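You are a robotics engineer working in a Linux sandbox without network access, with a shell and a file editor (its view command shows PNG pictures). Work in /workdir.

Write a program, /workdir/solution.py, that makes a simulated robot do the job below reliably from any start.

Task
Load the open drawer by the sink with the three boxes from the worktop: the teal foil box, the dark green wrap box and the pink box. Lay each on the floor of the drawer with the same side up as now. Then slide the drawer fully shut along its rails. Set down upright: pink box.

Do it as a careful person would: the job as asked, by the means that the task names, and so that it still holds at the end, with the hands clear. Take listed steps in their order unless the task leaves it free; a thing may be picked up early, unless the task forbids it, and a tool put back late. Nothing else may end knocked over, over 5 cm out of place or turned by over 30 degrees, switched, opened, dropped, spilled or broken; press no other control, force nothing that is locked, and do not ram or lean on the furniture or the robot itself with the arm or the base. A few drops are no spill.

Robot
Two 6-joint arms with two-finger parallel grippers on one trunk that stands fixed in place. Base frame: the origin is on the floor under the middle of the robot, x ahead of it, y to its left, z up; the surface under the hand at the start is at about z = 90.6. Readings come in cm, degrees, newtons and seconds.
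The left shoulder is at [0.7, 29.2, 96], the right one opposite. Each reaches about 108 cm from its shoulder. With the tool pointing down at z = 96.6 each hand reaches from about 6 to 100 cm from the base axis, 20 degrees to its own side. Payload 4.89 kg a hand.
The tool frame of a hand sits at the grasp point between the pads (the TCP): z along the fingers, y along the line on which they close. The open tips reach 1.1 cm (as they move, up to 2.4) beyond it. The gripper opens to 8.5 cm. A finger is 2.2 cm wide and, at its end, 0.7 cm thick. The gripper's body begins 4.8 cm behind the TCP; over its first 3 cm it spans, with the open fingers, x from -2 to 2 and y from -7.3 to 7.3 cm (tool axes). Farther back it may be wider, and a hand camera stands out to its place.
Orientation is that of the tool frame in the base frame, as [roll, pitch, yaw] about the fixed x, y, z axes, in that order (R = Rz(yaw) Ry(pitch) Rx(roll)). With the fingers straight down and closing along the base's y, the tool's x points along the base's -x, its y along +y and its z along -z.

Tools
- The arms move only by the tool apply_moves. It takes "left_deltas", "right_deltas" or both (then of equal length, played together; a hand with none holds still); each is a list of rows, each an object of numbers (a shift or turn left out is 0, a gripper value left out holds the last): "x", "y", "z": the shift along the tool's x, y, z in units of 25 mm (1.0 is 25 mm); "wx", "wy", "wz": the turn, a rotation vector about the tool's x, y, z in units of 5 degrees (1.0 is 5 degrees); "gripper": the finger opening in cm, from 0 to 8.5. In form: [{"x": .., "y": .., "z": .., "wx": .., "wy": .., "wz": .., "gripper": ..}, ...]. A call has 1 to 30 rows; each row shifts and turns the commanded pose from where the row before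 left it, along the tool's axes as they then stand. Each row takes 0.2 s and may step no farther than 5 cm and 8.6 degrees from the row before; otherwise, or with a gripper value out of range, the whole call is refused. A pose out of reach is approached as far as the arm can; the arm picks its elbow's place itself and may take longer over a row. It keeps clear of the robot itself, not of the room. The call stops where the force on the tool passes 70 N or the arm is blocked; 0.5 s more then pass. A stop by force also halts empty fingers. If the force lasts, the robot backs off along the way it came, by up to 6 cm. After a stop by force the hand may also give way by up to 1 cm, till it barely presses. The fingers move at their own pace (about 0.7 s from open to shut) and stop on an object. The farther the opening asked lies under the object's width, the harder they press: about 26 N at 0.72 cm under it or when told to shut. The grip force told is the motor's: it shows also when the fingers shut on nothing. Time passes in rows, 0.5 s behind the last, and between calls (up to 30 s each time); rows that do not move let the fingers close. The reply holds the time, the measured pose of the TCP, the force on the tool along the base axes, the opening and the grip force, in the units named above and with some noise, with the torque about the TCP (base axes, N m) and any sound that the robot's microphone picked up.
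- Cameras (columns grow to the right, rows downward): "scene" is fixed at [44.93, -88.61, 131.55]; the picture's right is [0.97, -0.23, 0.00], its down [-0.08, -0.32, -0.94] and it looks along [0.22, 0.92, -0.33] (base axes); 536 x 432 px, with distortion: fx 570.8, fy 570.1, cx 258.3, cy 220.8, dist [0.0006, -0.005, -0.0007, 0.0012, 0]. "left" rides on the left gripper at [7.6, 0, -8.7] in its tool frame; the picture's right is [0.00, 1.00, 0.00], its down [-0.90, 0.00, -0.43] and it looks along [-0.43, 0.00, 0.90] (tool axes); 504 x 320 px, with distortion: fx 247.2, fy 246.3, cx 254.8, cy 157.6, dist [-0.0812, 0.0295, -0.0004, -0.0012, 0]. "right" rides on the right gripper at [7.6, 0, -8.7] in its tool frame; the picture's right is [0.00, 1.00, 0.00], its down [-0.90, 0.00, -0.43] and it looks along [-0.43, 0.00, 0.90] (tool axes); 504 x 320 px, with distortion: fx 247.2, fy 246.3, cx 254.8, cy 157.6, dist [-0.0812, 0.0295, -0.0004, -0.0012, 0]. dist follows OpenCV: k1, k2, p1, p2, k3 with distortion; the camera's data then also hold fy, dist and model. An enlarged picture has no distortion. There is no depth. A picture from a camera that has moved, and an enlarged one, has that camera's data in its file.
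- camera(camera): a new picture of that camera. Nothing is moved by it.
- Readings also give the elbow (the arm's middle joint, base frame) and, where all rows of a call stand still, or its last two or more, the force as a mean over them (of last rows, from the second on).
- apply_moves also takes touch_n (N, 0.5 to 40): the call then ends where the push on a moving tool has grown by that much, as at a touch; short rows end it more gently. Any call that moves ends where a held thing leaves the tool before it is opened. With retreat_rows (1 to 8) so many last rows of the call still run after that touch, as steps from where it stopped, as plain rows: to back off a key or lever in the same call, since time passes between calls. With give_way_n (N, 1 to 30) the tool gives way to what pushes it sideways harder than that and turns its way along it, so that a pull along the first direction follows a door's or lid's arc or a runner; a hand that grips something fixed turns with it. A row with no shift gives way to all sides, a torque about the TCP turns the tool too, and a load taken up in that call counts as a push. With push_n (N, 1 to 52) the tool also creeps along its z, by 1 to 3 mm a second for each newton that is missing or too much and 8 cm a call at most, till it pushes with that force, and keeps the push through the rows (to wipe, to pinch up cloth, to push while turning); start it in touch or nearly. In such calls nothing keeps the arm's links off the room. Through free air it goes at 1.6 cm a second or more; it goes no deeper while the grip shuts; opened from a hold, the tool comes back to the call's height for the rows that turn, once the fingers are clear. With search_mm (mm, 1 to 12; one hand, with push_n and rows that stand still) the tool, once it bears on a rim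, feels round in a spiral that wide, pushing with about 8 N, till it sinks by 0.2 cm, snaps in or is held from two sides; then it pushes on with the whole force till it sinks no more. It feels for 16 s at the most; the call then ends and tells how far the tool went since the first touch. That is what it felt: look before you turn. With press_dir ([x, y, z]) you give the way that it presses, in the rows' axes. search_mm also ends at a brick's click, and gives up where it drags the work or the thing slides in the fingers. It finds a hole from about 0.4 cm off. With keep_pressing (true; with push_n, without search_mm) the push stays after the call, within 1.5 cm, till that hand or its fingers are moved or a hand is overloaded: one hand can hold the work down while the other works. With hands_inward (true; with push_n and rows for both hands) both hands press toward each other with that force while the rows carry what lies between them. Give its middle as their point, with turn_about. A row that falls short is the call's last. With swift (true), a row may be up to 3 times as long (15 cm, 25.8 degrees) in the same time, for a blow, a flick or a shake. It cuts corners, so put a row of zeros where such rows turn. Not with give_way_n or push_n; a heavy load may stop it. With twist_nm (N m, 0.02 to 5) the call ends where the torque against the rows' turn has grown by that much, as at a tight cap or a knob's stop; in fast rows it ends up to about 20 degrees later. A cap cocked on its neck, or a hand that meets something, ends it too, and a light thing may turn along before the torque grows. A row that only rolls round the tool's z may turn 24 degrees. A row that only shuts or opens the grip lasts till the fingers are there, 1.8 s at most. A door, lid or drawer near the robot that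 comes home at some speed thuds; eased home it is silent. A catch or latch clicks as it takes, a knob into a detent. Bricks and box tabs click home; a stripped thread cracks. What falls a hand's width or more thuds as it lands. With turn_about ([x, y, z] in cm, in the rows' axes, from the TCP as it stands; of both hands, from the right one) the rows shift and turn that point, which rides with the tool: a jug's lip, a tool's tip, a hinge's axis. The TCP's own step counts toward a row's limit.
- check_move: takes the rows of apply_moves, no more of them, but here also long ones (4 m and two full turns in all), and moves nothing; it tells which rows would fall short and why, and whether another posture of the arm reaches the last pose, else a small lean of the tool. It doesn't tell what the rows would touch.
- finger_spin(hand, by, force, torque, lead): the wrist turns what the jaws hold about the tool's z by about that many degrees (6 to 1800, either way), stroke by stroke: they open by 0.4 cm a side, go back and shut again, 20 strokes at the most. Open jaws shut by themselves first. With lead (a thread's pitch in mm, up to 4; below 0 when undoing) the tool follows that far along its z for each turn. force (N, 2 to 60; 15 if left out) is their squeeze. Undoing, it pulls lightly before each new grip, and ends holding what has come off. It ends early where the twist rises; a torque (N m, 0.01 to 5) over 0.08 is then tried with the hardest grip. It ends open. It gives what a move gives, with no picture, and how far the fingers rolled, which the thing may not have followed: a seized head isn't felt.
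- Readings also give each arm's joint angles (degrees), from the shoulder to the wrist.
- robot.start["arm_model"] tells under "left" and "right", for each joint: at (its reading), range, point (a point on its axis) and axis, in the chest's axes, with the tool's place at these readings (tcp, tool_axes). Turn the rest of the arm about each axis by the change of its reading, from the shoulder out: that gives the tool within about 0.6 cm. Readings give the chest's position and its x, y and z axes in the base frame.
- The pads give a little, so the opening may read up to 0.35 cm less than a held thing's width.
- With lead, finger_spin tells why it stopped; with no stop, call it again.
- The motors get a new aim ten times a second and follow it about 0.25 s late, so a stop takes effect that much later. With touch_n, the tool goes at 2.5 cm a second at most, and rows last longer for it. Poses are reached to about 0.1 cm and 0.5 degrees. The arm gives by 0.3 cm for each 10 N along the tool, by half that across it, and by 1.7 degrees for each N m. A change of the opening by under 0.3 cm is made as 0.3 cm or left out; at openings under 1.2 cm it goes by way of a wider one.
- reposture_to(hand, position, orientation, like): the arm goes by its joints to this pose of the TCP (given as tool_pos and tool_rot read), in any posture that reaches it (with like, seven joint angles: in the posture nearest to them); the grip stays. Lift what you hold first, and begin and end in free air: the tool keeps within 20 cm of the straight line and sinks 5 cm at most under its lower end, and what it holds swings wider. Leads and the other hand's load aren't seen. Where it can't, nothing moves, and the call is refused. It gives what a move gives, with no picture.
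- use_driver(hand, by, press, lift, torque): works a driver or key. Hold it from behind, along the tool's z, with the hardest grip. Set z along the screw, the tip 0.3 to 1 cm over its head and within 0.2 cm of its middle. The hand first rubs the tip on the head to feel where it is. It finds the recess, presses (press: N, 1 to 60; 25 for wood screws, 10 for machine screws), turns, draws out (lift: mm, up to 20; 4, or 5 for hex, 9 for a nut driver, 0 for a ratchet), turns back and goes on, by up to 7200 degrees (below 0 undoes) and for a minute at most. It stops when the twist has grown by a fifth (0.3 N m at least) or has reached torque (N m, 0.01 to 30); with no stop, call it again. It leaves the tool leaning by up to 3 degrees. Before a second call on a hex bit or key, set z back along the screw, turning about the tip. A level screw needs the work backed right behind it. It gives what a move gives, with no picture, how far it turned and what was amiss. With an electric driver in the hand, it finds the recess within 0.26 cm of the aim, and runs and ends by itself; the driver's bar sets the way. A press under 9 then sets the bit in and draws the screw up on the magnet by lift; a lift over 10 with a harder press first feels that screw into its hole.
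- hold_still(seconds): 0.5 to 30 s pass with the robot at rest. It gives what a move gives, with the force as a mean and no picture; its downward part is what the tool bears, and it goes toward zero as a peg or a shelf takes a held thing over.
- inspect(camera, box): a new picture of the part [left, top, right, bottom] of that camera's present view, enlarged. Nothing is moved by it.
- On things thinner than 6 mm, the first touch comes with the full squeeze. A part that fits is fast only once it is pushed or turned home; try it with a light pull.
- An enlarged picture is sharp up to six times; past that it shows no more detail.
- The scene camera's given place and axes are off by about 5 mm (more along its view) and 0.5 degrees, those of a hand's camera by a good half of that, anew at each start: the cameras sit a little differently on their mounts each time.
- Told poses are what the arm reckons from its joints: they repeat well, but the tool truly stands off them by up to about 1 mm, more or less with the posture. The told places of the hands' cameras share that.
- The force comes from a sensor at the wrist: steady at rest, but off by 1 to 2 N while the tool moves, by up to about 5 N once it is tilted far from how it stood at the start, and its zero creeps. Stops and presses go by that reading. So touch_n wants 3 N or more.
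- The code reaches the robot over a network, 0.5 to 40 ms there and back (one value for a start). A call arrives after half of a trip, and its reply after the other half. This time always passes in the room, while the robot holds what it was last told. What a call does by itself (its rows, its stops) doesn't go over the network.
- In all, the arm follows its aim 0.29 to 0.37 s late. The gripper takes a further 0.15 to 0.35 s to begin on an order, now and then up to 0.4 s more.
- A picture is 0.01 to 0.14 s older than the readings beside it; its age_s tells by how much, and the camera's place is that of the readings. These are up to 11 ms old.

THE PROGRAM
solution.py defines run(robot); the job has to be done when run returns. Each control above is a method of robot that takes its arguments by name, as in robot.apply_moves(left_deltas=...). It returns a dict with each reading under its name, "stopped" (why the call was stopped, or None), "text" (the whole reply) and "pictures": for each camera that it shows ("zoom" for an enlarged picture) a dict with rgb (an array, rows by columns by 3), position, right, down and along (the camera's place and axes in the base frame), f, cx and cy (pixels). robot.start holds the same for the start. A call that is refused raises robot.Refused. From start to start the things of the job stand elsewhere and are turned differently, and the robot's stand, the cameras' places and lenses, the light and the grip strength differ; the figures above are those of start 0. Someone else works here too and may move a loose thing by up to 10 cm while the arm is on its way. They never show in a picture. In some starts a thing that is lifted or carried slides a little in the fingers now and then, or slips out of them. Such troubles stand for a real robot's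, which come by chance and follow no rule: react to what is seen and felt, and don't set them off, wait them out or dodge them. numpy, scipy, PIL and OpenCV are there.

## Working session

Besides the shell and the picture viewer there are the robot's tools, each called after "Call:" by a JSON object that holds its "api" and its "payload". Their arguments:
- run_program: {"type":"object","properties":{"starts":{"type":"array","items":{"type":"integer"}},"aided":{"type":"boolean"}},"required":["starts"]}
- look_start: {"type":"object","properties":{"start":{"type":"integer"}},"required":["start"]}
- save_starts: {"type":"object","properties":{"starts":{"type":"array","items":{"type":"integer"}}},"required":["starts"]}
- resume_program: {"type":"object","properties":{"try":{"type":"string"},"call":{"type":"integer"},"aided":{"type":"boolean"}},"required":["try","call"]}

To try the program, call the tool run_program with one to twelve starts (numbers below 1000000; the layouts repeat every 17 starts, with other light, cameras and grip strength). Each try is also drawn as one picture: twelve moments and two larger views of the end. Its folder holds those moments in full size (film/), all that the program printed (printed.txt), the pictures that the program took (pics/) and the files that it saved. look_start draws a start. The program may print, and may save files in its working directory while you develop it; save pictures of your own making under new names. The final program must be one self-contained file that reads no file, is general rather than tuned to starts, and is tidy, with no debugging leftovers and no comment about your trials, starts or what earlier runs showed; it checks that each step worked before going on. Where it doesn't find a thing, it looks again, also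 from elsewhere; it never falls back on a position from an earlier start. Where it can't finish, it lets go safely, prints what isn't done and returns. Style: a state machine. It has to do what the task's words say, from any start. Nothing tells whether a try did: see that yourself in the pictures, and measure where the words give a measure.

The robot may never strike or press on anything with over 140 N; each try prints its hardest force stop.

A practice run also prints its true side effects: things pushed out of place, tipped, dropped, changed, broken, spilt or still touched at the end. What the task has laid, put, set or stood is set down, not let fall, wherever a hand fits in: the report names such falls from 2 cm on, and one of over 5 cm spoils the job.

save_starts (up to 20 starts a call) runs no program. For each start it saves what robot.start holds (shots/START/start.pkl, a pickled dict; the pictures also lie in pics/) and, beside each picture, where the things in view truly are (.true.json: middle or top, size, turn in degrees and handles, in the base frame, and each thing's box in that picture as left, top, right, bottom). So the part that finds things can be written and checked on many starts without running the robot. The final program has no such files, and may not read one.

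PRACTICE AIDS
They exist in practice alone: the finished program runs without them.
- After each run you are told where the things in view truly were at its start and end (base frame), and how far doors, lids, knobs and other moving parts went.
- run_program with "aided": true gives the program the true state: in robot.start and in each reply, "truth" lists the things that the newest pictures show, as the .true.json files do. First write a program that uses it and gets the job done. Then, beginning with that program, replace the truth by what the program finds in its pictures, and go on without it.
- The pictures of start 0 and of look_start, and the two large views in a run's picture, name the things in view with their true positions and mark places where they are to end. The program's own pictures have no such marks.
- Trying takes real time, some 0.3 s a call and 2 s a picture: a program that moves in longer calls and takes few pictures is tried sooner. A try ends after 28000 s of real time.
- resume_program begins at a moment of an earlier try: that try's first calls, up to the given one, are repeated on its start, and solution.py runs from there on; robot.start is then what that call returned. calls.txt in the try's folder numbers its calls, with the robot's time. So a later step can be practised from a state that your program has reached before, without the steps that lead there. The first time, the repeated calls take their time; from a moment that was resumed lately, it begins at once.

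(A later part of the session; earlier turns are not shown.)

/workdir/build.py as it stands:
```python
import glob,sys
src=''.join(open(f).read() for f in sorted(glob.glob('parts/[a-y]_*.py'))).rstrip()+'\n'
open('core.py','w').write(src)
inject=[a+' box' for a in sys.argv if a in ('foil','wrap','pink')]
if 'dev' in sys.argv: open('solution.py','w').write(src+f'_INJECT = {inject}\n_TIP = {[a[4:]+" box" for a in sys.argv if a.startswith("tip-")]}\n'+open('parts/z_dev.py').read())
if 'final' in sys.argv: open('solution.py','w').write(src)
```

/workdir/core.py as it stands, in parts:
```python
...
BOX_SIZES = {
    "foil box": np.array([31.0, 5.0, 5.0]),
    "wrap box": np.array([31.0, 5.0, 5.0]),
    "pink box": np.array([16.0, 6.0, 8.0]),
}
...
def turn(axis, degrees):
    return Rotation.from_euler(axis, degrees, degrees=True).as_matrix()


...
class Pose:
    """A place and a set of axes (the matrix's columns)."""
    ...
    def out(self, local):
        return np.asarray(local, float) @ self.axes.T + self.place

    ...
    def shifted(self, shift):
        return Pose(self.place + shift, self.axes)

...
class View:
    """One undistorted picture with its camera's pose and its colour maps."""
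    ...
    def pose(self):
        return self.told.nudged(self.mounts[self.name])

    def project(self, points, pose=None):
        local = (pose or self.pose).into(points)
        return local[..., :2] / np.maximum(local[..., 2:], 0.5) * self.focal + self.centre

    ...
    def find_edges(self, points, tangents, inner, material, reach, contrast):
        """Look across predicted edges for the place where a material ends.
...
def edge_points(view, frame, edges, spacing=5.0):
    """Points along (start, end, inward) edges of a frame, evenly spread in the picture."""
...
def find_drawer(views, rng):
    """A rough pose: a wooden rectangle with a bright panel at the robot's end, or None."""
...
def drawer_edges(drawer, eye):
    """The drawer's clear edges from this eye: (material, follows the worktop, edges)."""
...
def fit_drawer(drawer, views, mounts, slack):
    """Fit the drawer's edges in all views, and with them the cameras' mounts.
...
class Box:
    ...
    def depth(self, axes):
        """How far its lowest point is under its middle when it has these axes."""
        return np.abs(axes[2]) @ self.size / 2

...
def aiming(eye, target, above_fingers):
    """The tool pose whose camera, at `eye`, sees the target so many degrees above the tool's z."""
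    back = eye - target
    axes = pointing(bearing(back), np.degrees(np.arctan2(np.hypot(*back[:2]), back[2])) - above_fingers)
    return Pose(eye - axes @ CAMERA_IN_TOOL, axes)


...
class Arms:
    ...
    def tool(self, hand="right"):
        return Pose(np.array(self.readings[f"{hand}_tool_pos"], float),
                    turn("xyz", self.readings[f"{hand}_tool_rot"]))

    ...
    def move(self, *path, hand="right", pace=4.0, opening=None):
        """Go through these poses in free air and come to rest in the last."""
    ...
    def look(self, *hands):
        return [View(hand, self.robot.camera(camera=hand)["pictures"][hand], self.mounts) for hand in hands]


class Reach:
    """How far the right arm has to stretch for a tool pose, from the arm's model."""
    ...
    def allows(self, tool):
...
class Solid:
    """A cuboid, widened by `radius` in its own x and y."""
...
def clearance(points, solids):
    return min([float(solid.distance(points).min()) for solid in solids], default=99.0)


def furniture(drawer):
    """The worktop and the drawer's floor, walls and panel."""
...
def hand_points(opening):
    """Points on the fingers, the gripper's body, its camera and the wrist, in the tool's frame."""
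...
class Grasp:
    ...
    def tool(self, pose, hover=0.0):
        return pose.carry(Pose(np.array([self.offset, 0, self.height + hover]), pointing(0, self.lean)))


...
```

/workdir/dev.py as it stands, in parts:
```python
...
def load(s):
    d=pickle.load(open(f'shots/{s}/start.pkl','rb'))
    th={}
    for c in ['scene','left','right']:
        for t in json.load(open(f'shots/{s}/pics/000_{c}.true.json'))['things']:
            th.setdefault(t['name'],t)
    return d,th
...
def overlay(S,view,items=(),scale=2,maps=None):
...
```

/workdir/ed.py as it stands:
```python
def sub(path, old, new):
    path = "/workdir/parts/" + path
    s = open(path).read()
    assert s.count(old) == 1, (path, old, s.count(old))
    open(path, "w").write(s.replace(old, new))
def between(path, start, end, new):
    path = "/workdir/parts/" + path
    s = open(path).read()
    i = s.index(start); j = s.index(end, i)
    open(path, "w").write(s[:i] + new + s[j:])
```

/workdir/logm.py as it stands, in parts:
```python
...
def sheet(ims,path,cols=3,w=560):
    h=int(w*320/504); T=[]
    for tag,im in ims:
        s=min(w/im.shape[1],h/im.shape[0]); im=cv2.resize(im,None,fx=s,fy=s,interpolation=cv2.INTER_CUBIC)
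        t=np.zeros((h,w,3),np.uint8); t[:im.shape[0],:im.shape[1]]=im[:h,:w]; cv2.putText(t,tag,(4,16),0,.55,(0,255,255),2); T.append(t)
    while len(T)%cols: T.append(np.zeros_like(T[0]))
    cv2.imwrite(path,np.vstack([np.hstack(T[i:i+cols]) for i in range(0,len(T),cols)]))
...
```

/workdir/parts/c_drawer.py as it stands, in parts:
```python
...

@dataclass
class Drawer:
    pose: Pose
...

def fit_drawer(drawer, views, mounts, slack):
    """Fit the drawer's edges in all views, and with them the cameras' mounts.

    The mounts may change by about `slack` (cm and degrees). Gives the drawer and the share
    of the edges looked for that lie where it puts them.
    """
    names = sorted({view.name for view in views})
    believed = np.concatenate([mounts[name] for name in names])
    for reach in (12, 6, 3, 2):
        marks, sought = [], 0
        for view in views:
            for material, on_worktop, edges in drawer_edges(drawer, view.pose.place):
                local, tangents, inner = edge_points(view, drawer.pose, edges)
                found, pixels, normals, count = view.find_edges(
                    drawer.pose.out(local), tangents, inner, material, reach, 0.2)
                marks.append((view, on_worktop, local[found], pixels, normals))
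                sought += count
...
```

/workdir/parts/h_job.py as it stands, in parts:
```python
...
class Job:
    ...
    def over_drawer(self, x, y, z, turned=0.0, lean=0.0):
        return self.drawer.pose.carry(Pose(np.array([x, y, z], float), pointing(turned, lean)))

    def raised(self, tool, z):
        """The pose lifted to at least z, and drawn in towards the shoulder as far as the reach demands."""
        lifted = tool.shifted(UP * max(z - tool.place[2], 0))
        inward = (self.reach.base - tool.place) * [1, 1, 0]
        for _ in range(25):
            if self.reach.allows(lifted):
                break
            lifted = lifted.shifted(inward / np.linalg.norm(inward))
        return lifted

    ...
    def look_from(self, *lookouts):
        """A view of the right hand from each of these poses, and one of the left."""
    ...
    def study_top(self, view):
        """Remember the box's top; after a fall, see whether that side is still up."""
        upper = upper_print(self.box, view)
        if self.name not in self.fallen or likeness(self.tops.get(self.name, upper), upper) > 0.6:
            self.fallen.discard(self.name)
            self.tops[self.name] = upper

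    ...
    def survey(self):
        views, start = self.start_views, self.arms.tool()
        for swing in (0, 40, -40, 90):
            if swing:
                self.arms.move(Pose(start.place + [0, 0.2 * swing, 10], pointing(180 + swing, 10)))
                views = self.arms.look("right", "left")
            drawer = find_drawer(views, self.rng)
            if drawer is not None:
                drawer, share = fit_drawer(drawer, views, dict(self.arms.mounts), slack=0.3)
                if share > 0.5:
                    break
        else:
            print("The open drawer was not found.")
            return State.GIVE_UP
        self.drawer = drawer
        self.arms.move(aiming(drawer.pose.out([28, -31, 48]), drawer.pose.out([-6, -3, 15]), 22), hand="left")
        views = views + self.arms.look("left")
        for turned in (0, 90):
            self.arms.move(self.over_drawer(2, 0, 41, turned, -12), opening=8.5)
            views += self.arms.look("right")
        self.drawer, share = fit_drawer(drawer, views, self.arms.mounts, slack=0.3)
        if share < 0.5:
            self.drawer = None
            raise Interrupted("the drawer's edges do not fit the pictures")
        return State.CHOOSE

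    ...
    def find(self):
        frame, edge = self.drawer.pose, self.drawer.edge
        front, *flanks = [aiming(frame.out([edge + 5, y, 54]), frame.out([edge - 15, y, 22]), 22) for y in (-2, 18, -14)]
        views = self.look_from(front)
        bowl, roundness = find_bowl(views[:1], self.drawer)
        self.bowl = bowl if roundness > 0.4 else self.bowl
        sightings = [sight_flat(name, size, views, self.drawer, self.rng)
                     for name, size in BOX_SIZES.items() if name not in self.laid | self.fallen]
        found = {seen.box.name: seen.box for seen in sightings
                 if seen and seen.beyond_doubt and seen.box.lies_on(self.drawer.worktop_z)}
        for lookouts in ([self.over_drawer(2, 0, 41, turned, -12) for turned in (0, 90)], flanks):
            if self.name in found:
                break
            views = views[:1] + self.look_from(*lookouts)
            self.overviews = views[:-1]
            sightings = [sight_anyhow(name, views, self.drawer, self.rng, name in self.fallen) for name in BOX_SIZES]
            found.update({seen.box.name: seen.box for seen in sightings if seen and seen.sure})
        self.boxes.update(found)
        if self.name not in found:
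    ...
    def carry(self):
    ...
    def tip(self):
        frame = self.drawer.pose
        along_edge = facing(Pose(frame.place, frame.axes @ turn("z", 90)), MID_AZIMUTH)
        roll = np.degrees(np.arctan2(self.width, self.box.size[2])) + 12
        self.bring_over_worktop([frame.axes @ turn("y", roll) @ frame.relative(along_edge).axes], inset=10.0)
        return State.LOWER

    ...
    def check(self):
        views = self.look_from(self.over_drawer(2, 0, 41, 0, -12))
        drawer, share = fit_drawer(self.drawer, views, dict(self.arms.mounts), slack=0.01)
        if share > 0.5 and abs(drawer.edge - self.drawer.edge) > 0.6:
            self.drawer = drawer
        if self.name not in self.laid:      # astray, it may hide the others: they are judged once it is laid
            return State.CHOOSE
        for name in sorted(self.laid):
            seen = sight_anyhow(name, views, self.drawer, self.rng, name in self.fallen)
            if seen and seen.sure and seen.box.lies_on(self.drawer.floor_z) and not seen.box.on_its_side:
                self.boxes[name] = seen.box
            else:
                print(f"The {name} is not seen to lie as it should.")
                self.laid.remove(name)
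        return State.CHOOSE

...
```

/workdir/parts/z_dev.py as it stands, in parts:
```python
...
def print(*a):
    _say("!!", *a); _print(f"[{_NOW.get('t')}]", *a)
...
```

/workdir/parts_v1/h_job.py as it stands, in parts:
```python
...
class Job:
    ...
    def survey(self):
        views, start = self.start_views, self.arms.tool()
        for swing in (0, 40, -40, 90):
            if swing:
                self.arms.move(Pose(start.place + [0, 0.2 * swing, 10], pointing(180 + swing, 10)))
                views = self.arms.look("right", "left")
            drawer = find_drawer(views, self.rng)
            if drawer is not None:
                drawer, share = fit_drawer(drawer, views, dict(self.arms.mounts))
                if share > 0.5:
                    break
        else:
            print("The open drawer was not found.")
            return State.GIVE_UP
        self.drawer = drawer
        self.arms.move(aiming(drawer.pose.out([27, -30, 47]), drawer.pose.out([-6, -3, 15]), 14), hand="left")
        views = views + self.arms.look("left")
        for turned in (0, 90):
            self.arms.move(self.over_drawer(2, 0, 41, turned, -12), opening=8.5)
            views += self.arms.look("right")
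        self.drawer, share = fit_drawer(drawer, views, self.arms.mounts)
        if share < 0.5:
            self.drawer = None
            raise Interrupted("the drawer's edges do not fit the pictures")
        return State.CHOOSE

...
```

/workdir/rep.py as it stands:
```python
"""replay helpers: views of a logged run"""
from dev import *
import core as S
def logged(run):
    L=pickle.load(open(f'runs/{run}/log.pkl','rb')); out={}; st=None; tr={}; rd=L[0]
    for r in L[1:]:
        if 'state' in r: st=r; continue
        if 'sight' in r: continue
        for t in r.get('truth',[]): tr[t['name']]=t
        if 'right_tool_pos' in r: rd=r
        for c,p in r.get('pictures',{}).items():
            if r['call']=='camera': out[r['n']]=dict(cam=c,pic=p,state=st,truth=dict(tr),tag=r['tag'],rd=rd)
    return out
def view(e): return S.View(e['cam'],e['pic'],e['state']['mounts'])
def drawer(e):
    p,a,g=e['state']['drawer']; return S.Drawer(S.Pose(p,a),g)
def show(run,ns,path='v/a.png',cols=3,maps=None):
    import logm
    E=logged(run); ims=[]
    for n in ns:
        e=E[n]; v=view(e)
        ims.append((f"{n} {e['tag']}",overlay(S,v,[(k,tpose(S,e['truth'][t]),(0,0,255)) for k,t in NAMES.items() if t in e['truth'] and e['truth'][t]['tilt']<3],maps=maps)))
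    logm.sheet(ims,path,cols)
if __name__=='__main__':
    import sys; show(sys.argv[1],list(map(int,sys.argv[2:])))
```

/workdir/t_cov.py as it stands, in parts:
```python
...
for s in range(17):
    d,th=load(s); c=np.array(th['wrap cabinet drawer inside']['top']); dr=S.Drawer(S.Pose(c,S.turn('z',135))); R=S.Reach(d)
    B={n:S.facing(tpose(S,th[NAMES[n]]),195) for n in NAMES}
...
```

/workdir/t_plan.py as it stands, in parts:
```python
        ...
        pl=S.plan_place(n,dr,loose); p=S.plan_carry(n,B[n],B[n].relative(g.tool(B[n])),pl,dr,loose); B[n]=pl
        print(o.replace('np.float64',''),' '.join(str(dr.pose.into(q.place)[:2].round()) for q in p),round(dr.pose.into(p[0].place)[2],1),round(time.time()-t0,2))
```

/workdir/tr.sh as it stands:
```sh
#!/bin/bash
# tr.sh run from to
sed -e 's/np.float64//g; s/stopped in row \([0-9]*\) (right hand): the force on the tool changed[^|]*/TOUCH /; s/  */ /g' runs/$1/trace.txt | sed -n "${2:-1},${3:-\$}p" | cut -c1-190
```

```bash
cd /workdir && ./tr.sh 017_start56 1 85 | cut -c1-170
```

```text
SURVEY None
 fit_drawer (array([63.11, -2.16, 72.25]), 134.97, (-14.37), (0.69))
 1 t4.2 15r [-6.5 23.89 48.86] [-180.0, 0.0, -180.0] F [0.0, 0.2, 0.0] gap 8.51 0.1 
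 3 t6.9 10r [ 2. -0.03 41.02] [179.9, -12.2, 135.0] F [-0.6, -0.3, 0.7] gap 8.51 0.0 
 5 t10.6 15r [ 2. -0.02 40.99] [-179.8, -12.0, -135.1] F [0.3, 0.2, -0.4] gap 8.51 0.0 
 fit_drawer (array([62.84, -2.16, 72.35]), 135.18, (-13.42), (0.78))
CHOOSE None
FIND foil box
 7 t14.6 15r [-17.4 -2.03 46.77] [179.9, 10.2, 134.9] F [0.5, 0.5, -0.8] gap 8.51 0.0 | [-21.24 -8.78 21.55] -32.0 0
 find_bowl (array([-37.42, 6.5 , 20.3 ]), 0.59, array([ 0.4 , -0.14, -0.85]))
 sight_flat foil box [-21.6 -8.88 20.75] [ -0.02 0.01 102.94] r0.84 s0.70 err [ 0.02 -0.37 -0.8 0.12] ttilt 0
 sight_flat wrap box [-31.84 -19.29 20.7 ] [-0.01 -0.01 90.17] r0.86 s0.54 err [ 0.06 0.24 -0.85 0.35] ttilt 0
 sight_flat pink box [-29.16 21.51 22.21] [ -0. -0.03 153.46] r0.82 s0.66 err [ 0.34 0.17 -0.83 0.65] ttilt 0
 plan_place [3.29 7.5 2.5 ]
GRASP foil box
 plan_grasp (0.0, 0, 7.5)
 10 t19.1 16r [-21.16 -7.9 33.31] [179.6, -0.1, -121.6] F [-0.5, 0.3, 0.6] gap 7.51 0.1 | [-21.24 -8.78 21.55] -32.0 0
 sight_near foil box [-21.14 -8.95 20.79] [ -0.02 0. 102.94] r0.83 s0.62 err [ 0.19 0.06 -0.76 0.12] ttilt 0
 plan_grasp (0.0, 0, 7.5)
 13 t20.7 4r [-21.07 -8.98 33.25] [-179.6, -0.1, -121.6] F [-0.5, 0.3, 0.3] gap 7.51 0.0 | [-21.24 -8.78 21.55] -32.0 0
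 14 t23.2 9r 7.0 [-21.15 -8.97 29.49] [179.6, -0.1, -122.2] F [-1.0, 0.6, 0.3] gap 7.51 0.1 | [-21.24 -8.78 21.55] -32.0 0
 sight_near foil box [-21.13 -8.84 20.82] [ -0.01 -0.01 102.98] r0.84 s0.67 err [ 0.09 0.09 -0.72 0.17] ttilt 0
 17 t24.8 4r [-21.13 -8.97 29.55] [179.9, 0.2, -121.6] F [-0.1, 0.3, -0.5] gap 7.51 0.0 | [-21.24 -8.78 21.55] -32.0 0
 18 t29.9 22r 5.0 [-21.11 -8.96 22.93] [-179.8, -0.1, -122.0] F [-0.3, 0.0, 0.3] gap 7.51 0.1 | [-21.24 -8.78 21.55] -32.0 0
 19 t31.5 3r [-21.12 -8.96 22.96] [-179.7, 0.0, -122.0] F [-1.0, 0.6, 0.8] gap 4.92 12.8 | [-21.17 -8.85 21.55] -32.0 0
 sight_near foil box [-20.99 -9.12 21.04] [ 0.4 1.17 102.56] r0.82 s0.53 err [ 0.31 0.12 -0.51 -0.25] ttilt 0
TIP foil box
 plan_carry ['[-20.99 -9.12 23.03]', '[-21.11 -8.97 23.06]', '[-22.33 -7.41 23.38]', '[-23.42 -6. 23.66]']
 22 t35.0 13r [-21.86 -5.94 24.71] [-123.4, -0.9, -135.5] F [0.4, 1.3, -3.3] gap 4.92 12.4 | [-23. -5.74 23.95] -44.0 56
LOWER foil box
 sight_near foil box [-23.55 -5.55 23.46] [56.73 -0.74 89.22] r0.49 s0.46 err [-0.2 -0.54 -0.49 -1.59] ttilt 56
 sight_near foil box [-23.55 -5.55 23.45] [56.73 -0.74 89.25] r0.49 s0.46 err [-0.19 -0.54 -0.49 -1.56] ttilt 56
 25 t36.7 4r [-21.88 -5.81 24.74] [-123.1, -1.2, -135.9] F [0.4, 1.1, -3.8] gap 4.92 12.0 | [-23.07 -5.52 23.95] -44.0 57
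 26 t39.5 23r 4.0 [-21.9 -5.88 23.27] [-122.8, -0.4, -136.1] F [0.7, 0.2, -2.1] gap 4.92 12.8 TOUCH | [-23.07 -5.66 22.55] -46.0 57
 27 t41.1 3r [-21.9 -5.88 23.26] [-123.1, -0.7, -135.6] F [0.8, 1.6, -0.9] gap 6.1 0.4 | [-22.65 -5.67 22.45] -46.0 63
 28 t43.2 7r [-16.45 -6. 26.73] [-123.1, -0.8, -135.6] F [0.9, 0.4, -1.2] gap 6.07 0.0 | [-20.53 -5.67 21.55] 134.0 90
CHOOSE foil box
FIND foil box
 29 t46.0 20r [-16.81 -4.09 43.94] [-147.9, 4.5, -173.5] F [0.1, -0.1, -0.4] gap 6.07 0.1 | [-20.53 -5.67 21.55] 134.0 90
 30 t47.1 11r [-16.79 -3.92 43.93] [-149.4, 4.9, -175.1] F [0.4, 0.3, -0.7] gap 6.07 0.1 | [-20.53 -5.67 21.55] 134.0 90
!! FIND: the right hand fell short of its goal
RECOVER foil box
CHECK foil box
 31 t50.1 12r [ 1.98 -0.04 41.07] [-179.8, -12.1, 135.1] F [0.0, -0.2, 0.2] gap 6.07 0.0 | [-20.53 -5.67 21.55] 134.0 90
 32 t52.0 3r [ 1.98 -0.04 41.08] [-179.8, -12.1, 135.1] F [0.1, 0.2, 0.3] gap 8.47 0.0 | [-20.53 -5.67 21.55] 134.0 90
 fit_drawer (array([62.82, -2.13, 72.46]), 135.2, (-13.32), (0.81))
CHOOSE foil box
FIND foil box
 35 t54.7 9r [-17.35 -1.91 46.71] [180.0, 9.9, 135.1] F [-0.2, -0.2, -0.2] gap 8.47 0.0 | [-20.53 -5.67 21.55] 134.0 90
 find_bowl (array([-37.17, 6.5 , 20.3 ]), 0.59, array([ 0.23, 0.03, -0.85]))
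 sight_flat wrap box [-30.87 -29.27 20.71] [ 0. -0. -89.39] r0.85 s0.44 err [-0.65 0.16 -0.84 0.79] ttilt 0
 sight_flat pink box [-29.12 21.46 22.21] [ -0.01 -0.03 153.5 ] r0.82 s0.61 err [ 0.28 0.19 -0.84 0.68] ttilt 0
 38 t57.6 9r [ 1.97 -0.05 41.02] [-180.0, -11.7, 135.1] F [-0.1, -0.6, 0.1] gap 8.47 0.1 | [-20.53 -5.67 21.55] 134.0 90
 40 t61.3 15r [ 1.97 -0.04 41.02] [-180.0, -11.9, -134.9] F [-0.3, 0.0, -0.3] gap 8.47 0.0 | [-20.53 -5.67 21.55] 134.0 90
 sight_flat foil box [-20.57 -5.83 20.71] [ 0. -0. -92.52] r0.86 s0.56 err [-0.16 0.04 -0.84 -1.34] ttilt 90
 sight_flat wrap box [-30.87 -29.27 20.71] [ 0. -0. -89.38] r0.84 s0.36 err [-0.65 0.16 -0.84 0.8 ] ttilt 0
 sight_tumbled wrap box [-30.97 -29.78 21.38] [-38.25 0.46 90.71] r0.87 s0.59 err [-1.16 0.26 -0.17 0.89] ttilt 0
 sight_flat pink box [-29.01 21.35 22.26] [ 0.01 0. 152.95] r0.78 s0.53 err [ 0.13 0.24 -0.79 0.13] ttilt 0
 sight_tumbled pink box [-28.96 21.23 22.46] [ 0.2 0.11 -26.68] r0.79 s0.53 err [ 0.03 0.32 -0.59 0.5 ] ttilt 0
GRASP foil box
 plan_grasp (0.0, 0, 7.5)
 43 t66.5 10r [-20.6 -5.84 33.21] [-179.9, -0.2, -137.5] F [-0.5, 0.4, -0.5] gap 7.47 0.0 | [-20.53 -5.67 21.55] 134.0 90
 sight_near foil box [-20.38 -5.81 20.78] [ 0.01 0.02 89.2 ] r0.83 s0.85 err [-0.14 -0.15 -0.77 0.38] ttilt 90
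 likeness 0.14953664
 plan_grasp (0.0, 0, 7.5)
 46 t68.1 4r [-20.33 -5.8 33.2 ] [179.7, 0.1, -135.5] F [-0.2, 0.4, -0.7] gap 7.47 0.0 | [-20.53 -5.67 21.55] 134.0 90
 47 t70.6 9r 7.0 [-20.43 -5.78 29.53] [179.7, 0.1, -135.5] F [-0.3, 0.1, -0.5] gap 7.47 0.0 | [-20.53 -5.67 21.55] 134.0 90
 sight_near foil box [-20.37 -5.7 20.83] [ 0.01 0.02 89.11] r0.84 s0.85 err [-0.02 -0.16 -0.71 0.29] ttilt 90
 50 t72.2 4r [-20.37 -5.84 29.55] [-179.9, -0.2, -135.5] F [-0.3, -0.1, -0.2] gap 7.47 0.1 | [-20.53 -5.67 21.55] 134.0 90
 51 t77.3 22r 5.0 [-20.4 -5.83 22.93] [-179.7, 0.2, -136.0] F [-0.2, 0.3, -0.3] gap 7.47 0.0 | [-20.53 -5.67 21.55] 134.0 90
 52 t79.8 3r [-20.42 -5.82 22.96] [-179.7, 0.2, -136.0] F [-0.8, 0.3, 0.0] gap 4.92 13.1 | [-20.38 -5.67 21.55] -46.0 90
 sight_near foil box [-20.33 -5.74 20.94] [ 0.38 0.85 88.45] r0.79 s0.74 err [ 0.07 0.05 -0.61 -0.37] ttilt 90
TIP foil box
!! TIP: there is no spot to set the foil box down
RECOVER foil box
 sight_near foil box [-20.33 -5.75 20.93] [ 0.39 0.86 88.46] r0.79 s0.73 err [-0.05 -0.08 -0.62 21.64] ttilt 90
PARK foil box
 plan_carry ['[-20.33 -5.75 22.95]', '[-20.36 -5.76 22.94]', '[-20.65 -5.89 22.81]', '[-20.92 -6. 22.7 ]']
 57 t81.9 5r [-20.95 -6.14 24.73] [179.7, -0.7, -136.0] F [-0.9, 0.3, -3.2] gap 4.92 12.9 | [-20.95 -5.95 23.35] 8.0 89
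LOWER foil box
 sight_near foil box [-20.83 -6.07 22.75] [-0.15 0.3 88.54] r0.83 s0.78 err [ 0.16 -0.02 -0.59 -54.28] ttilt 89
 60 t83.6 4r [-21.07 -6.07 24.69] [-179.9, -1.0, -136.0] F [-0.5, 0.3, -2.7] gap 4.92 13.1 | [-21.02 -5.88 23.25] 33.0 90
 61 t84.7 2r 7.0 [-21.02 -6.07 23.89] [-179.9, -0.9, -136.0] F [-0.2, 0.5, -2.1] gap 4.92 12.8 | [-21.02 -5.88 22.45] 33.0 90
 62 t86.7 19r 4.0 [-21.06 -6.07 22.94] [-180.0, -0.8, -136.0] F [-0.3, 0.1, -2.5] gap 4.92 12.3 TOUCH | [-21.02 -5.88 21.55] -47.0 90
 63 t88.3 3r [-21.09 -6.07 22.96] [179.8, -1.2, -136.0] F [-0.3, -0.4, -0.4] gap 6.07 0.1 | [-21.02 -5.88 21.55] 133.0 90
```

```bash
cd /workdir && for r in runs/01[2-7]_*; do echo -n "${r#runs/} "; grep -m2 fit_drawer $r/trace.txt | sed 's/np.float64//g; s/fit_drawer//; s/array//; s/  */ /g' | tr -d '()\n'; echo; done | sort -u -k1,1 | awk '{print}' | cut -c1-130
```

```text
012_start10  [55.56, -2.26, 72.79], 134.98, -13.97, 0.69 [55.73, -2.24, 73.57], 134.99, -13.54, 0.83
012_start17  [55.58, -1.96, 73.43], 135.15, -13.47, 0.94 [55.74, -2.15, 73.66], 135.19, -13.42, 0.91
012_start18  [59.28, 1.55, 73.2 ], 135.04, -13.37, 0.86 [59.33, 1.36, 73.65], 134.97, -13.38, 0.89
012_start19  [55.54, -2.02, 73.29], 135.04, -13.58, 0.83 [55.79, -2.21, 73.47], 135.01, -13.37, 0.94
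012_start20  [55.6 , -2.21, 73.42], 134.92, -13.36, 0.85 [55.66, -2.25, 73.33], 134.92, -13.52, 0.85
012_start21  [59.26, -5.8 , 73.39], 134.96, -13.38, 0.74 [59.16, -5.74, 73.26], 134.96, -13.5, 0.81
012_start22  [62.87, -2.36, 73.56], 135.21, -13.31, 0.92 [62.89, -2.27, 73.33], 135.1, -13.49, 0.83
012_start23  [55.59, -1.99, 72.5 ], 134.87, -14.14, 0.66 [55.66, -2.43, 72.95], 134.87, -13.6, 0.72
012_start24  [62.75, -2.43, 73.01], 134.93, -13.45, 0.84 [62.81, -2.15, 73.21], 135.09, -13.4, 0.86
012_start25  [56.18, -2.12, 72.44], 135.06, -13.45, 0.76 [55.97, -2.37, 73.02], 135.03, -13.37, 0.81
012_start26  [59.33, 1.5 , 73.42], 134.96, -13.36, 0.98 [59.29, 1.32, 73.41], 134.88, -13.45, 0.94
012_start28  [55.67, -2. , 73.27], 134.97, -13.45, 0.94 [55.75, -2.2 , 73.33], 134.9, -13.51, 0.92
013_start29  [62.65, -2.08, 73.23], 135.29, -13.42, 0.8 [62.73, -2.14, 73.26], 135.12, -13.44, 0.87
013_start30  [55.97, -2.47, 73.36], 135.08, -13.51, 0.84 [55.72, -2.24, 73.53], 135.04, -13.42, 0.9
013_start31  [59.26, -5.71, 73.13], 135.05, -13.49, 0.79 [59.25, -5.68, 73.19], 135.12, -13.42, 0.85
013_start32  [55.37, -2.26, 73.42], 135.23, -13.53, 0.86 [55.65, -2.19, 73.19], 135.25, -13.56, 0.88
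013_start33  [62.9 , -2.15, 73.43], 135.02, -13.51, 0.78 [62.78, -2.14, 73.47], 134.93, -13.5, 0.84
013_start34  [55.67, -2.29, 73.52], 134.9, -13.48, 0.86 [55.81, -2.17, 73.52], 134.92, -13.48, 0.88
014_start35  [59.42, 1.03, 73.05], 135.15, -13.44, 0.75 [59.39, 1.18, 73.19], 135.08, -13.27, 0.76
014_start36  [55.68, -2.17, 73.1 ], 134.7, -13.44, 0.93 [55.8 , -2.23, 73.33], 134.89, -13.36, 0.91
014_start37  [56.37, -2.37, 72.92], 135.17, -13.48, 0.94 [55.84, -2.43, 73.21], 135.1, -13.35, 0.92
014_start38  [59.1 , -5.7 , 72.97], 134.86, -13.52, 0.83 [59.25, -5.81, 73.24], 134.93, -13.41, 0.78
014_start39  [63.03, -2.39, 72.77], 135.03, -13.35, 0.85 [62.75, -2.29, 73. ], 135.15, -13.29, 0.83
014_start40  [56.04, -2.19, 72.82], 135.26, -13.25, 0.78 [55.8 , -2.22, 73.12], 135.17, -13.41, 0.87
015_start39  [63.03, -2.39, 72.77], 135.03, -13.35, 0.85 [62.73, -2.47, 72.8 ], 134.92, -13.36, 0.76
015_start41  [62.82, -2.26, 73.22], 135.04, -13.51, 0.78 [62.81, -2.28, 73.16], 135.0, -13.52, 0.78
015_start42  [56.09, -2.28, 73.17], 135.05, -12.55, 0.74 [55.81, -2.12, 73.53], 134.99, -13.47, 0.89
015_start43  [59.22, 1.36, 73.37], 134.98, -13.55, 0.8 [59.27, 1.33, 73.53], 134.9, -13.44, 0.87
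015_start44  [55.48, -2.36, 73.79], 134.95, -13.37, 0.96 [55.83, -2.09, 73.62], 134.89, -13.43, 0.92
015_start45  [55.43, -2.28, 73.3 ], 135.13, -13.57, 0.94 [55.77, -2.28, 73.35], 135.07, -13.53, 0.86
015_start46  [62.98, -1.97, 72.89], 135.29, -13.42, 0.84 [62.91, -2.22, 73.06], 135.14, -13.44, 0.89
015_start47  [55.36, -2.25, 73.58], 134.81, -13.5, 0.93 [55.67, -2.26, 73.47], 134.77, -13.52, 0.9
015_start48  [59.15, -5.91, 73.29], 134.93, -13.56, 0.79 [59.38, -5.73, 73.48], 135.03, -13.46, 0.81
015_start49  [55.98, -2.27, 73.4 ], 134.91, -13.44, 0.88 [55.84, -2.22, 73.4 ], 134.89, -13.47, 0.91
015_start50  [62.62, -2.14, 73.84], 135.16, -13.51, 0.77 [62.79, -2.23, 73.69], 134.99, -13.55, 0.83
015_start51  [55.91, -2.3 , 73. ], 134.95, -13.38, 0.92 [55.86, -2.27, 73.1 ], 135.05, -13.46, 0.84
016_start35  [59.42, 1.03, 73.05], 135.15, -13.44, 0.75 [59.35, 1.09, 73.03], 135.02, -13.35, 0.71
016_start52  [58.98, 1.16, 73.78], 134.68, -13.68, 0.79 [59.13, 1.32, 73.67], 134.87, -13.51, 0.82
016_start53  [55.87, -2.22, 73.03], 134.94, -13.51, 0.98 [55.74, -2.29, 73.18], 135.01, -13.37, 0.9
016_start54  [55.6 , -1.96, 73.29], 135.01, -13.67, 0.87 [55.72, -2.11, 73.44], 135.1, -13.45, 0.86
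017_start55  [59.19, -6.05, 73.23], 134.73, -13.42, 0.85 [59.27, -5.74, 73.16], 134.92, -13.46, 0.87
017_start56  [63.11, -2.16, 72.25], 134.97, -14.37, 0.69 [62.84, -2.16, 72.35], 135.18, -13.42, 0.78
```

View /workdir/runs/017_start56/film.png

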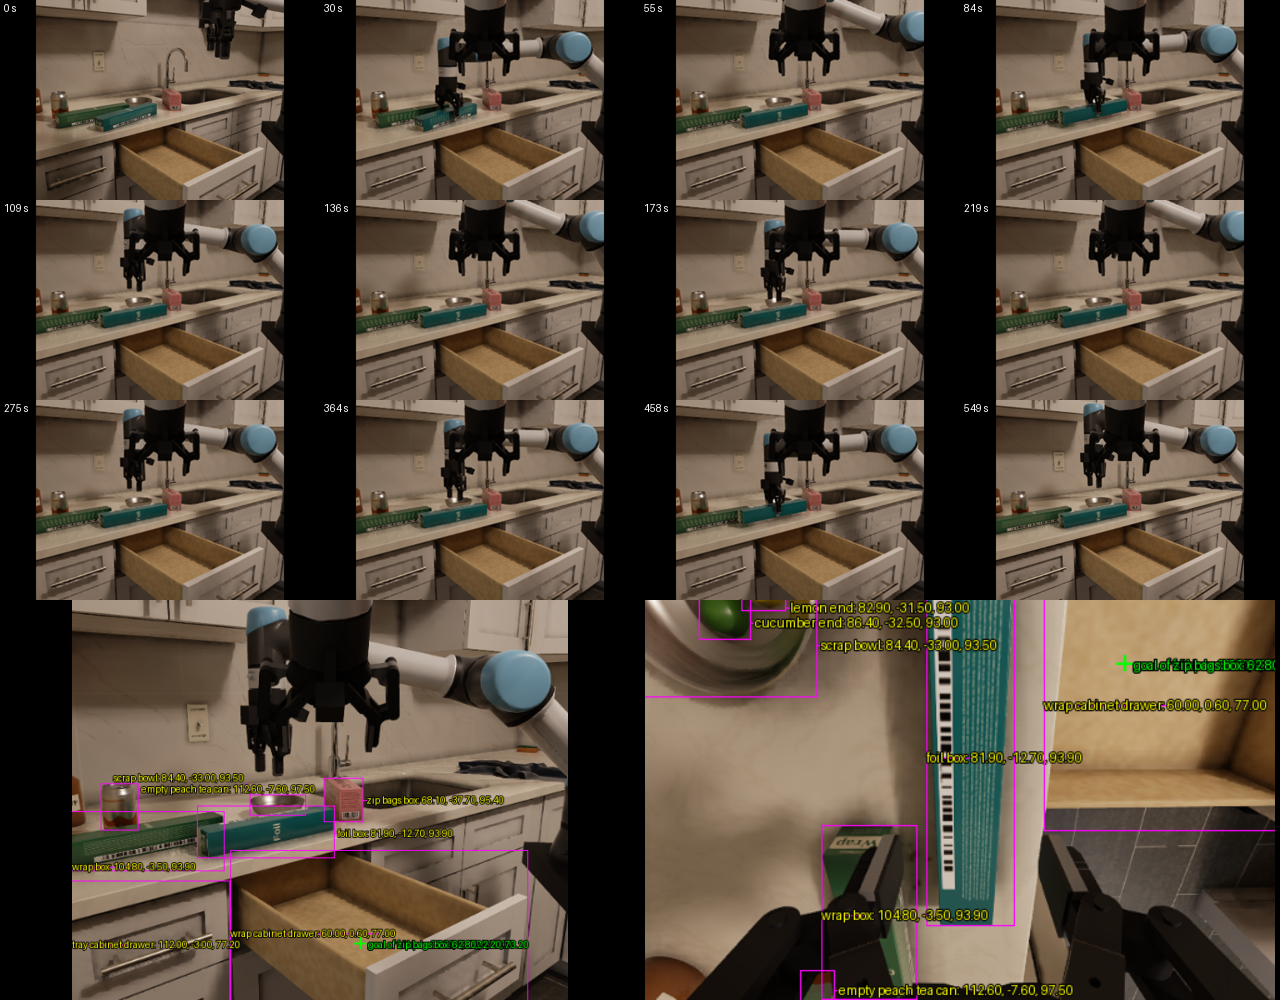

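```bash
cd /workdir && cat > t_surv.py <<'EOF'
from rep import *
import sys,logm
def survey_views(run):
    L=pickle.load(open(f'runs/{run}/log.pkl','rb')); mounts={h:np.zeros(6) for h in('left','right')}
    vs=[S.View(h,L[0]['pictures'][h],mounts) for h in mounts]
    for r in L[1:]:
        if r.get('state')=='choose': break
        if r.get('call')=='camera':
            for c,p in r['pictures'].items(): vs.append(S.View(c,p,mounts))
    t=[t for t in L[0]['truth'] if t['name']=='wrap cabinet drawer inside']
    return vs,mounts,t
def draw(d,v):
    im=overlay(S,v)
    for material,_,edges in S.drawer_edges(d,v.pose.place):
        local,tg,inner=S.edge_points(v,d.pose,edges)
        f,px,n,c=v.find_edges(d.pose.out(local),tg,inner,material,4,0.2)
        for p in v.project(d.pose.out(local)): cv2.circle(im,tuple(np.round((p+.5)*2-.5).astype(int)),2,(0,0,255),-1)
        for p in px: cv2.circle(im,tuple(np.round((p+.5)*2-.5).astype(int)),1,(0,255,0),-1)
    return im
if __name__=='__main__':
    vs,mounts,t=survey_views(sys.argv[1]); rng=np.random.default_rng(0)
    d=S.find_drawer(vs[:2],rng); d,s=S.fit_drawer(d,vs[:2],dict(mounts),0.3); print(d.pose.place,d.edge,s)
    for k in range(4):
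        d,s=S.fit_drawer(d,vs,mounts if k==0 else mounts,0.3); print(d.pose.place,d.edge,s,mounts)
        if k==0: logm.sheet([(v.name,draw(d,v)) for v in vs[1:]],'v/a.png',2)
    print(t)
EOF
python3 t_surv.py 017_start56
```

```text
[63.11 -2.16 72.25] -14.372916382611438 0.6883720930232559
[62.84 -2.16 72.35] -13.418744873830116 0.7816091954022989 {'left': array([ 0.11, -0.07, -0.09,  0.15,  0.16,  0.02]), 'right': array([-0.19, -0.05, -0.29,  0.08, -0.05, -0.28])}
[62.84 -2.14 72.54] -13.44155739564041 0.7816091954022989 {'left': array([ 0.07, -0.04, -0.04,  0.21,  0.21, -0.03]), 'right': array([-0.22, -0.03, -0.48,  0.03, -0.02, -0.34])}
[62.85 -2.14 72.84] -13.443582351493458 0.8199233716475096 {'left': array([-0.06, -0.08,  0.27,  0.27,  0.29,  0.02]), 'right': array([-0.23, -0.01, -0.77, -0.04, -0.  , -0.29])}
[62.87 -2.21 73.12] -13.352451257175423 0.8738049713193117 {'left': array([-0.1 ,  0.03,  0.3 ,  0.16,  0.38, -0.  ]), 'right': array([-0.25, -0.02, -1.01, -0.12, -0.03, -0.22])}
[{'name': 'wrap cabinet drawer inside', 'top': [62.8, -2.2, 73.2], 'size': [28.8, 38.8], 'yaw': -135.0}]
```

View /workdir/v/a.png

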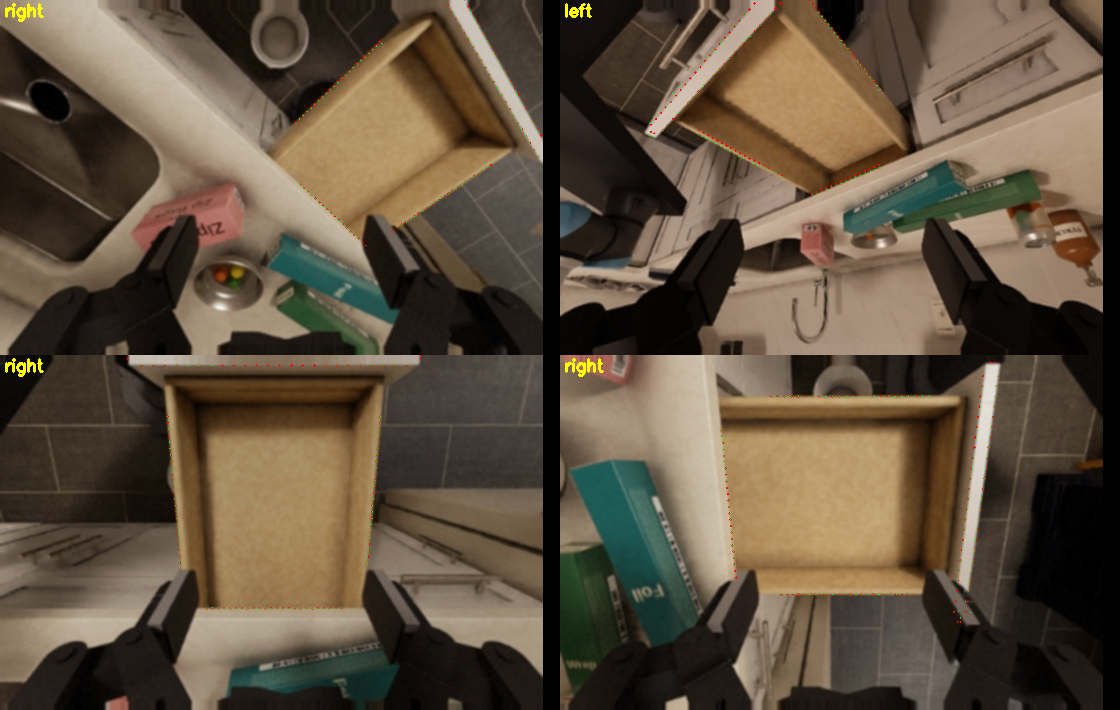

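```bash
cd /workdir && cat > t_surv2.py <<'EOF'
from t_surv import *
import glob,re
from multiprocessing import Pool
runs={}
for r in sorted(glob.glob('runs/01[0-7]_*')): runs[r.split('start')[1]]=r[5:]
def one(run):
    try: vs,mounts,t=survey_views(run)
    except Exception as e: return None
    if len(vs)!=5 or not t: return None
    E=logged(run); front=[e for e in E.values() if e['tag'].startswith('find')][0]
    fv=S.View('right',front['pic'],mounts)
    rng=np.random.default_rng(0)
    d0=S.find_drawer(vs[:2],rng); d0,s=S.fit_drawer(d0,vs[:2],dict(mounts),0.3)
    out=[]
    for slack,views in [(0.3,vs),(np.tile([.3,.3,.6,.3,.3,.3],2),vs),(np.tile([.3,.3,1.,.3,.3,.3],2),vs),(np.tile([.2,.2,1.,.4,.4,.4],2),vs),(np.tile([.3,.3,1.,.3,.3,.3],2),vs+[fv])]:
        for h in mounts: mounts[h]=np.zeros(6)
        d,s=S.fit_drawer(d0,views,mounts,slack); out.append([*(d.pose.place-t[0]['top']),mounts['right'][2],mounts['left'][2]])
    return run,np.array(out)
with Pool(2) as p: R=[r for r in p.map(one,list(runs.values())) if r]
A=np.array([r[1] for r in R]); print(len(A)); print('mean\n',A.mean(0)); print('sd\n',A.std(0)); print('min z',A[:,:,2].min(0),'max z',A[:,:,2].max(0))
EOF
OMP_NUM_THREADS=1 OPENBLAS_NUM_THREADS=1 python3 t_surv2.py
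```

```text
51
mean
 [[ 0.05 -0.04  0.1   0.01 -0.  ]
 [ 0.05 -0.03  0.14 -0.02 -0.01]
 [ 0.05 -0.03  0.15 -0.03 -0.02]
 [ 0.05 -0.02  0.15 -0.03 -0.02]
 [ 0.05 -0.02  0.18 -0.07 -0.04]]
sd
 [[0.07 0.1  0.25 0.22 0.2 ]
 [0.07 0.07 0.17 0.38 0.33]
 [0.07 0.07 0.2  0.44 0.38]
 [0.07 0.07 0.2  0.44 0.38]
 [0.07 0.07 0.13 0.4  0.37]]
min z [-0.85 -0.24 -0.33 -0.36 -0.11] max z [0.49 0.42 0.47 0.48 0.4 ]
```

```bash
cd /workdir && python3 - <<'EOF'
from ed import *
sub('c_drawer.py','''def fit_drawer(drawer, views, mounts, slack):
    """Fit the drawer's edges in all views, and with them the cameras' mounts.

    The mounts may change by about `slack` (cm and degrees). Gives the drawer and the share
    of the edges looked for that lie where it puts them.
    """
    names = sorted({view.name for view in views})
    believed = np.concatenate([mounts[name] for name in names])
''','''def fit_drawer(drawer, views, mounts, freedom=1.0):
    """Fit the drawer's edges in all views, and with them the cameras' mounts.

    The mounts may change by about `freedom` times their usual error. Gives the drawer and
    the share of the edges looked for that lie where it puts them.
    """
    names = sorted({view.name for view in views})
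    believed = np.concatenate([mounts[name] for name in names])
    slack = freedom * np.tile(MOUNT_ERROR, len(names))
''')
sub('c_drawer.py','''@dataclass
class Drawer:''','''MOUNT_ERROR = np.array([0.3, 0.3, 0.8, 0.3, 0.3, 0.3])     # along and about a hand camera's axes


@dataclass
class Drawer:''')
sub('h_job.py','dict(self.arms.mounts), slack=0.3)','dict(self.arms.mounts))')
sub('h_job.py','''        for turned in (0, 90):
            self.arms.move(self.over_drawer(2, 0, 41, turned, -12), opening=8.5)
            views += self.arms.look("right")
        self.drawer, share = fit_drawer(drawer, views, self.arms.mounts, slack=0.3)''','''        for lookout in (self.drawer_lookout(90), self.drawer_lookout(0), self.worktop_lookout(-2)):
            self.arms.move(lookout, opening=8.5)
            views += self.arms.look("right")
        self.drawer, share = fit_drawer(drawer, views, self.arms.mounts)''')
sub('h_job.py','slack=0.01)','freedom=0.03)')
sub('h_job.py','''    def raised(self, tool, z):''','''    def drawer_lookout(self, turned):
        return self.over_drawer(2, 0, 41, turned, -12)

    def worktop_lookout(self, y):
        frame, edge = self.drawer.pose, self.drawer.edge
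        return aiming(frame.out([edge + 5, y, 54]), frame.out([edge - 15, y, 22]), 22)

    def raised(self, tool, z):''')
sub('h_job.py','''        frame, edge = self.drawer.pose, self.drawer.edge
        front, *flanks = [aiming(frame.out([edge + 5, y, 54]), frame.out([edge - 15, y, 22]), 22) for y in (-2, 18, -14)]
        views = self.look_from(front)
''','''        views = self.look_from(self.worktop_lookout(-2))
''')
sub('h_job.py','''        for lookouts in ([self.over_drawer(2, 0, 41, turned, -12) for turned in (0, 90)], flanks):''','''        for lookouts in (map(self.drawer_lookout, (0, 90)), map(self.worktop_lookout, (18, -14))):''')
sub('h_job.py','self.look_from(self.over_drawer(2, 0, 41, 0, -12))','self.look_from(self.drawer_lookout(0))')
EOF
python3 build.py && cat > t_tip.py <<'EOF'
from rep import *
L=pickle.load(open('runs/017_start56/log.pkl','rb')); reach=S.Reach(L[0])
st=[r for r in L[1:] if r.get('state')=='tip'][1]; p,a,g=st['drawer']; d=S.Drawer(S.Pose(p,a),g)
def box(name,x,y,yaw,z=None,roll=0):
    sz=S.BOX_SIZES[name]; return S.Box(name,sz,d.pose.carry(S.Pose(np.array([x,y,z or S.WORKTOP+sz[2]/2]),S.turn('z',yaw)@S.turn('x',roll))))
foil=box('foil box',-20.3,-5.7,88.5)
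others=[box('wrap box',-30.87,-29.27,90.6),box('pink box',-29.1,21.4,153)]
loose=[S.Solid(b.pose,b.size/2) for b in others]+[S.Solid(S.Pose(d.pose.out([-37.17,6.5,20.3]),np.eye(3)),S.UP*2.1,7)]
for yaw in (90,-90):
  for h in (2.0,2.2):
    grip=S.Grasp(0,0,7.5,h).tool(S.Pose(np.zeros(3),np.eye(3)))
    axes=d.pose.axes@S.turn('y',57)@S.turn('z',yaw); hand=grip.out(S.hand_points(6.1)); wt=S.furniture(d)[0]
    print('yaw',yaw,'h',h)
    for x in (8,10):
      for y in (-12,-6,0,6,12):
        t=S.Pose(d.pose.out([d.edge-x,y,S.WORKTOP+foil.depth(axes)]),axes)
        print(' ',x,y,reach.allows(S.Grasp().tool(S.Pose(t.place,S.turn('z',t.yaw)),11)),reach.allows(t.shifted(S.UP*6.5).carry(grip)),round(S.clearance(t.out(foil.points),loose),1),round(S.clearance(t.out(hand),loose),1),round(S.clearance(t.out(hand),[wt]),2),end=' |')
      print()
EOF
python3 t_tip.py
```

```text
yaw 90 h 2.0
  8 -12 False True 3.5 5.5 0.41 |  8 -6 True True 3.6 8.6 0.41 |  8 0 True True -0.3 8.3 0.41 |  8 6 True True -2.7 7.3 0.41 |  8 12 True True -2.6 2.0 0.41 |
  10 -12 False True 1.5 3.7 0.41 |  10 -6 True True 1.6 7.6 0.41 |  10 0 True True -0.3 6.5 0.41 |  10 6 True True -2.4 5.5 0.41 |  10 12 True True -2.5 2.1 0.41 |
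yaw 90 h 2.2
  8 -12 False True 3.5 5.7 0.52 |  8 -6 True True 3.6 8.7 0.52 |  8 0 True True -0.3 8.4 0.52 |  8 6 True True -2.7 7.5 0.52 |  8 12 True True -2.6 2.0 0.52 |
  10 -12 False True 1.5 3.9 0.52 |  10 -6 True True 1.6 7.7 0.52 |  10 0 True True -0.3 6.7 0.52 |  10 6 True True -2.4 5.7 0.52 |  10 12 True True -2.5 2.0 0.52 |
yaw -90 h 2.0
  8 -12 False True 3.5 5.5 0.41 |  8 -6 True True 3.6 8.6 0.41 |  8 0 True True -0.3 8.3 0.41 |  8 6 True True -2.7 7.3 0.41 |  8 12 True True -2.6 2.0 0.41 |
  10 -12 False True 1.5 3.7 0.41 |  10 -6 True True 1.6 7.6 0.41 |  10 0 True True -0.3 6.5 0.41 |  10 6 True True -2.4 5.5 0.41 |  10 12 True True -2.5 2.1 0.41 |
yaw -90 h 2.2
  8 -12 False True 3.5 5.7 0.52 |  8 -6 True True 3.6 8.7 0.52 |  8 0 True True -0.3 8.4 0.52 |  8 6 True True -2.7 7.5 0.52 |  8 12 True True -2.6 2.0 0.52 |
  10 -12 False True 1.5 3.9 0.52 |  10 -6 True True 1.6 7.7 0.52 |  10 0 True True -0.3 6.7 0.52 |  10 6 True True -2.4 5.7 0.52 |  10 12 True True -2.5 2.0 0.52 |
```

```bash
cd /workdir && python3 - <<'EOF'
from rep import *
for run,ns in (('017_start56',(22,28,29,30,31)),('017_start55',(147,148,177,178))):
    L=pickle.load(open(f'runs/{run}/log.pkl','rb'))
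    for r in L[1:]:
        if r.get('n') in ns: print(r['n'],r['right_joint angles'],r['right_tool_pos'],r['stopped'], [l for l in r['text'].split('\n') if not l.startswith(('left','right','chest','time','truth'))][:3])
print(L[0]['arm_model']['right']['range'])
EOF
```

```text
22 [24.5, 47.7, 0.0, 70.9, 145.4, 141.9, -33.8] [82.54, -13.35, 97.06] None []
28 [28.5, 44.6, 0.0, 72.3, 139.0, 143.8, -27.7] [78.74, -9.49, 99.08] None []
29 [22.9, 56.9, 0.0, 4.9, 56.0, 121.9, 19.3] [77.65, -11.1, 116.29] None []
30 [22.5, 55.8, 0.0, 6.6, 56.9, 120.4, 20.5] [77.51, -11.21, 116.28] None []
31 [21.5, 28.0, 0.0, 55.4, 78.3, 79.0, 65.9] [61.47, -0.73, 113.42] None []
147 [26.3, 35.9, 0.0, 76.7, 132.9, 135.3, -26.9] [76.15, -11.55, 102.88] None []
148 [12.8, 29.2, 0.0, 46.6, 81.4, 98.4, 57.5] [73.08, -16.59, 119.87] None []
177 [29.5, 43.0, 0.0, 80.9, 153.8, 150.7, -33.3] [76.04, -11.28, 99.93] None []
178 [12.9, 29.2, 0.0, 46.6, 81.2, 98.6, 57.7] [72.97, -16.64, 119.88] None []
[[-170.0, 170.0], [-95.0, 112.0], [0.0, 0.0], [2.0, 164.0], [-66.0, 273.0], [-170.0, 170.0], [-175.0, 175.0]]
```

```bash
cd /workdir && python3 - <<'EOF'
from ed import *
sub('h_job.py','inset=10.0)','inset=8.0)')
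sub('h_job.py','upper) > 0.6:','upper) > 0.7:')
EOF
python3 build.py dev tip-foil && python3 -c "import solution"
```

```text
(no output)
```

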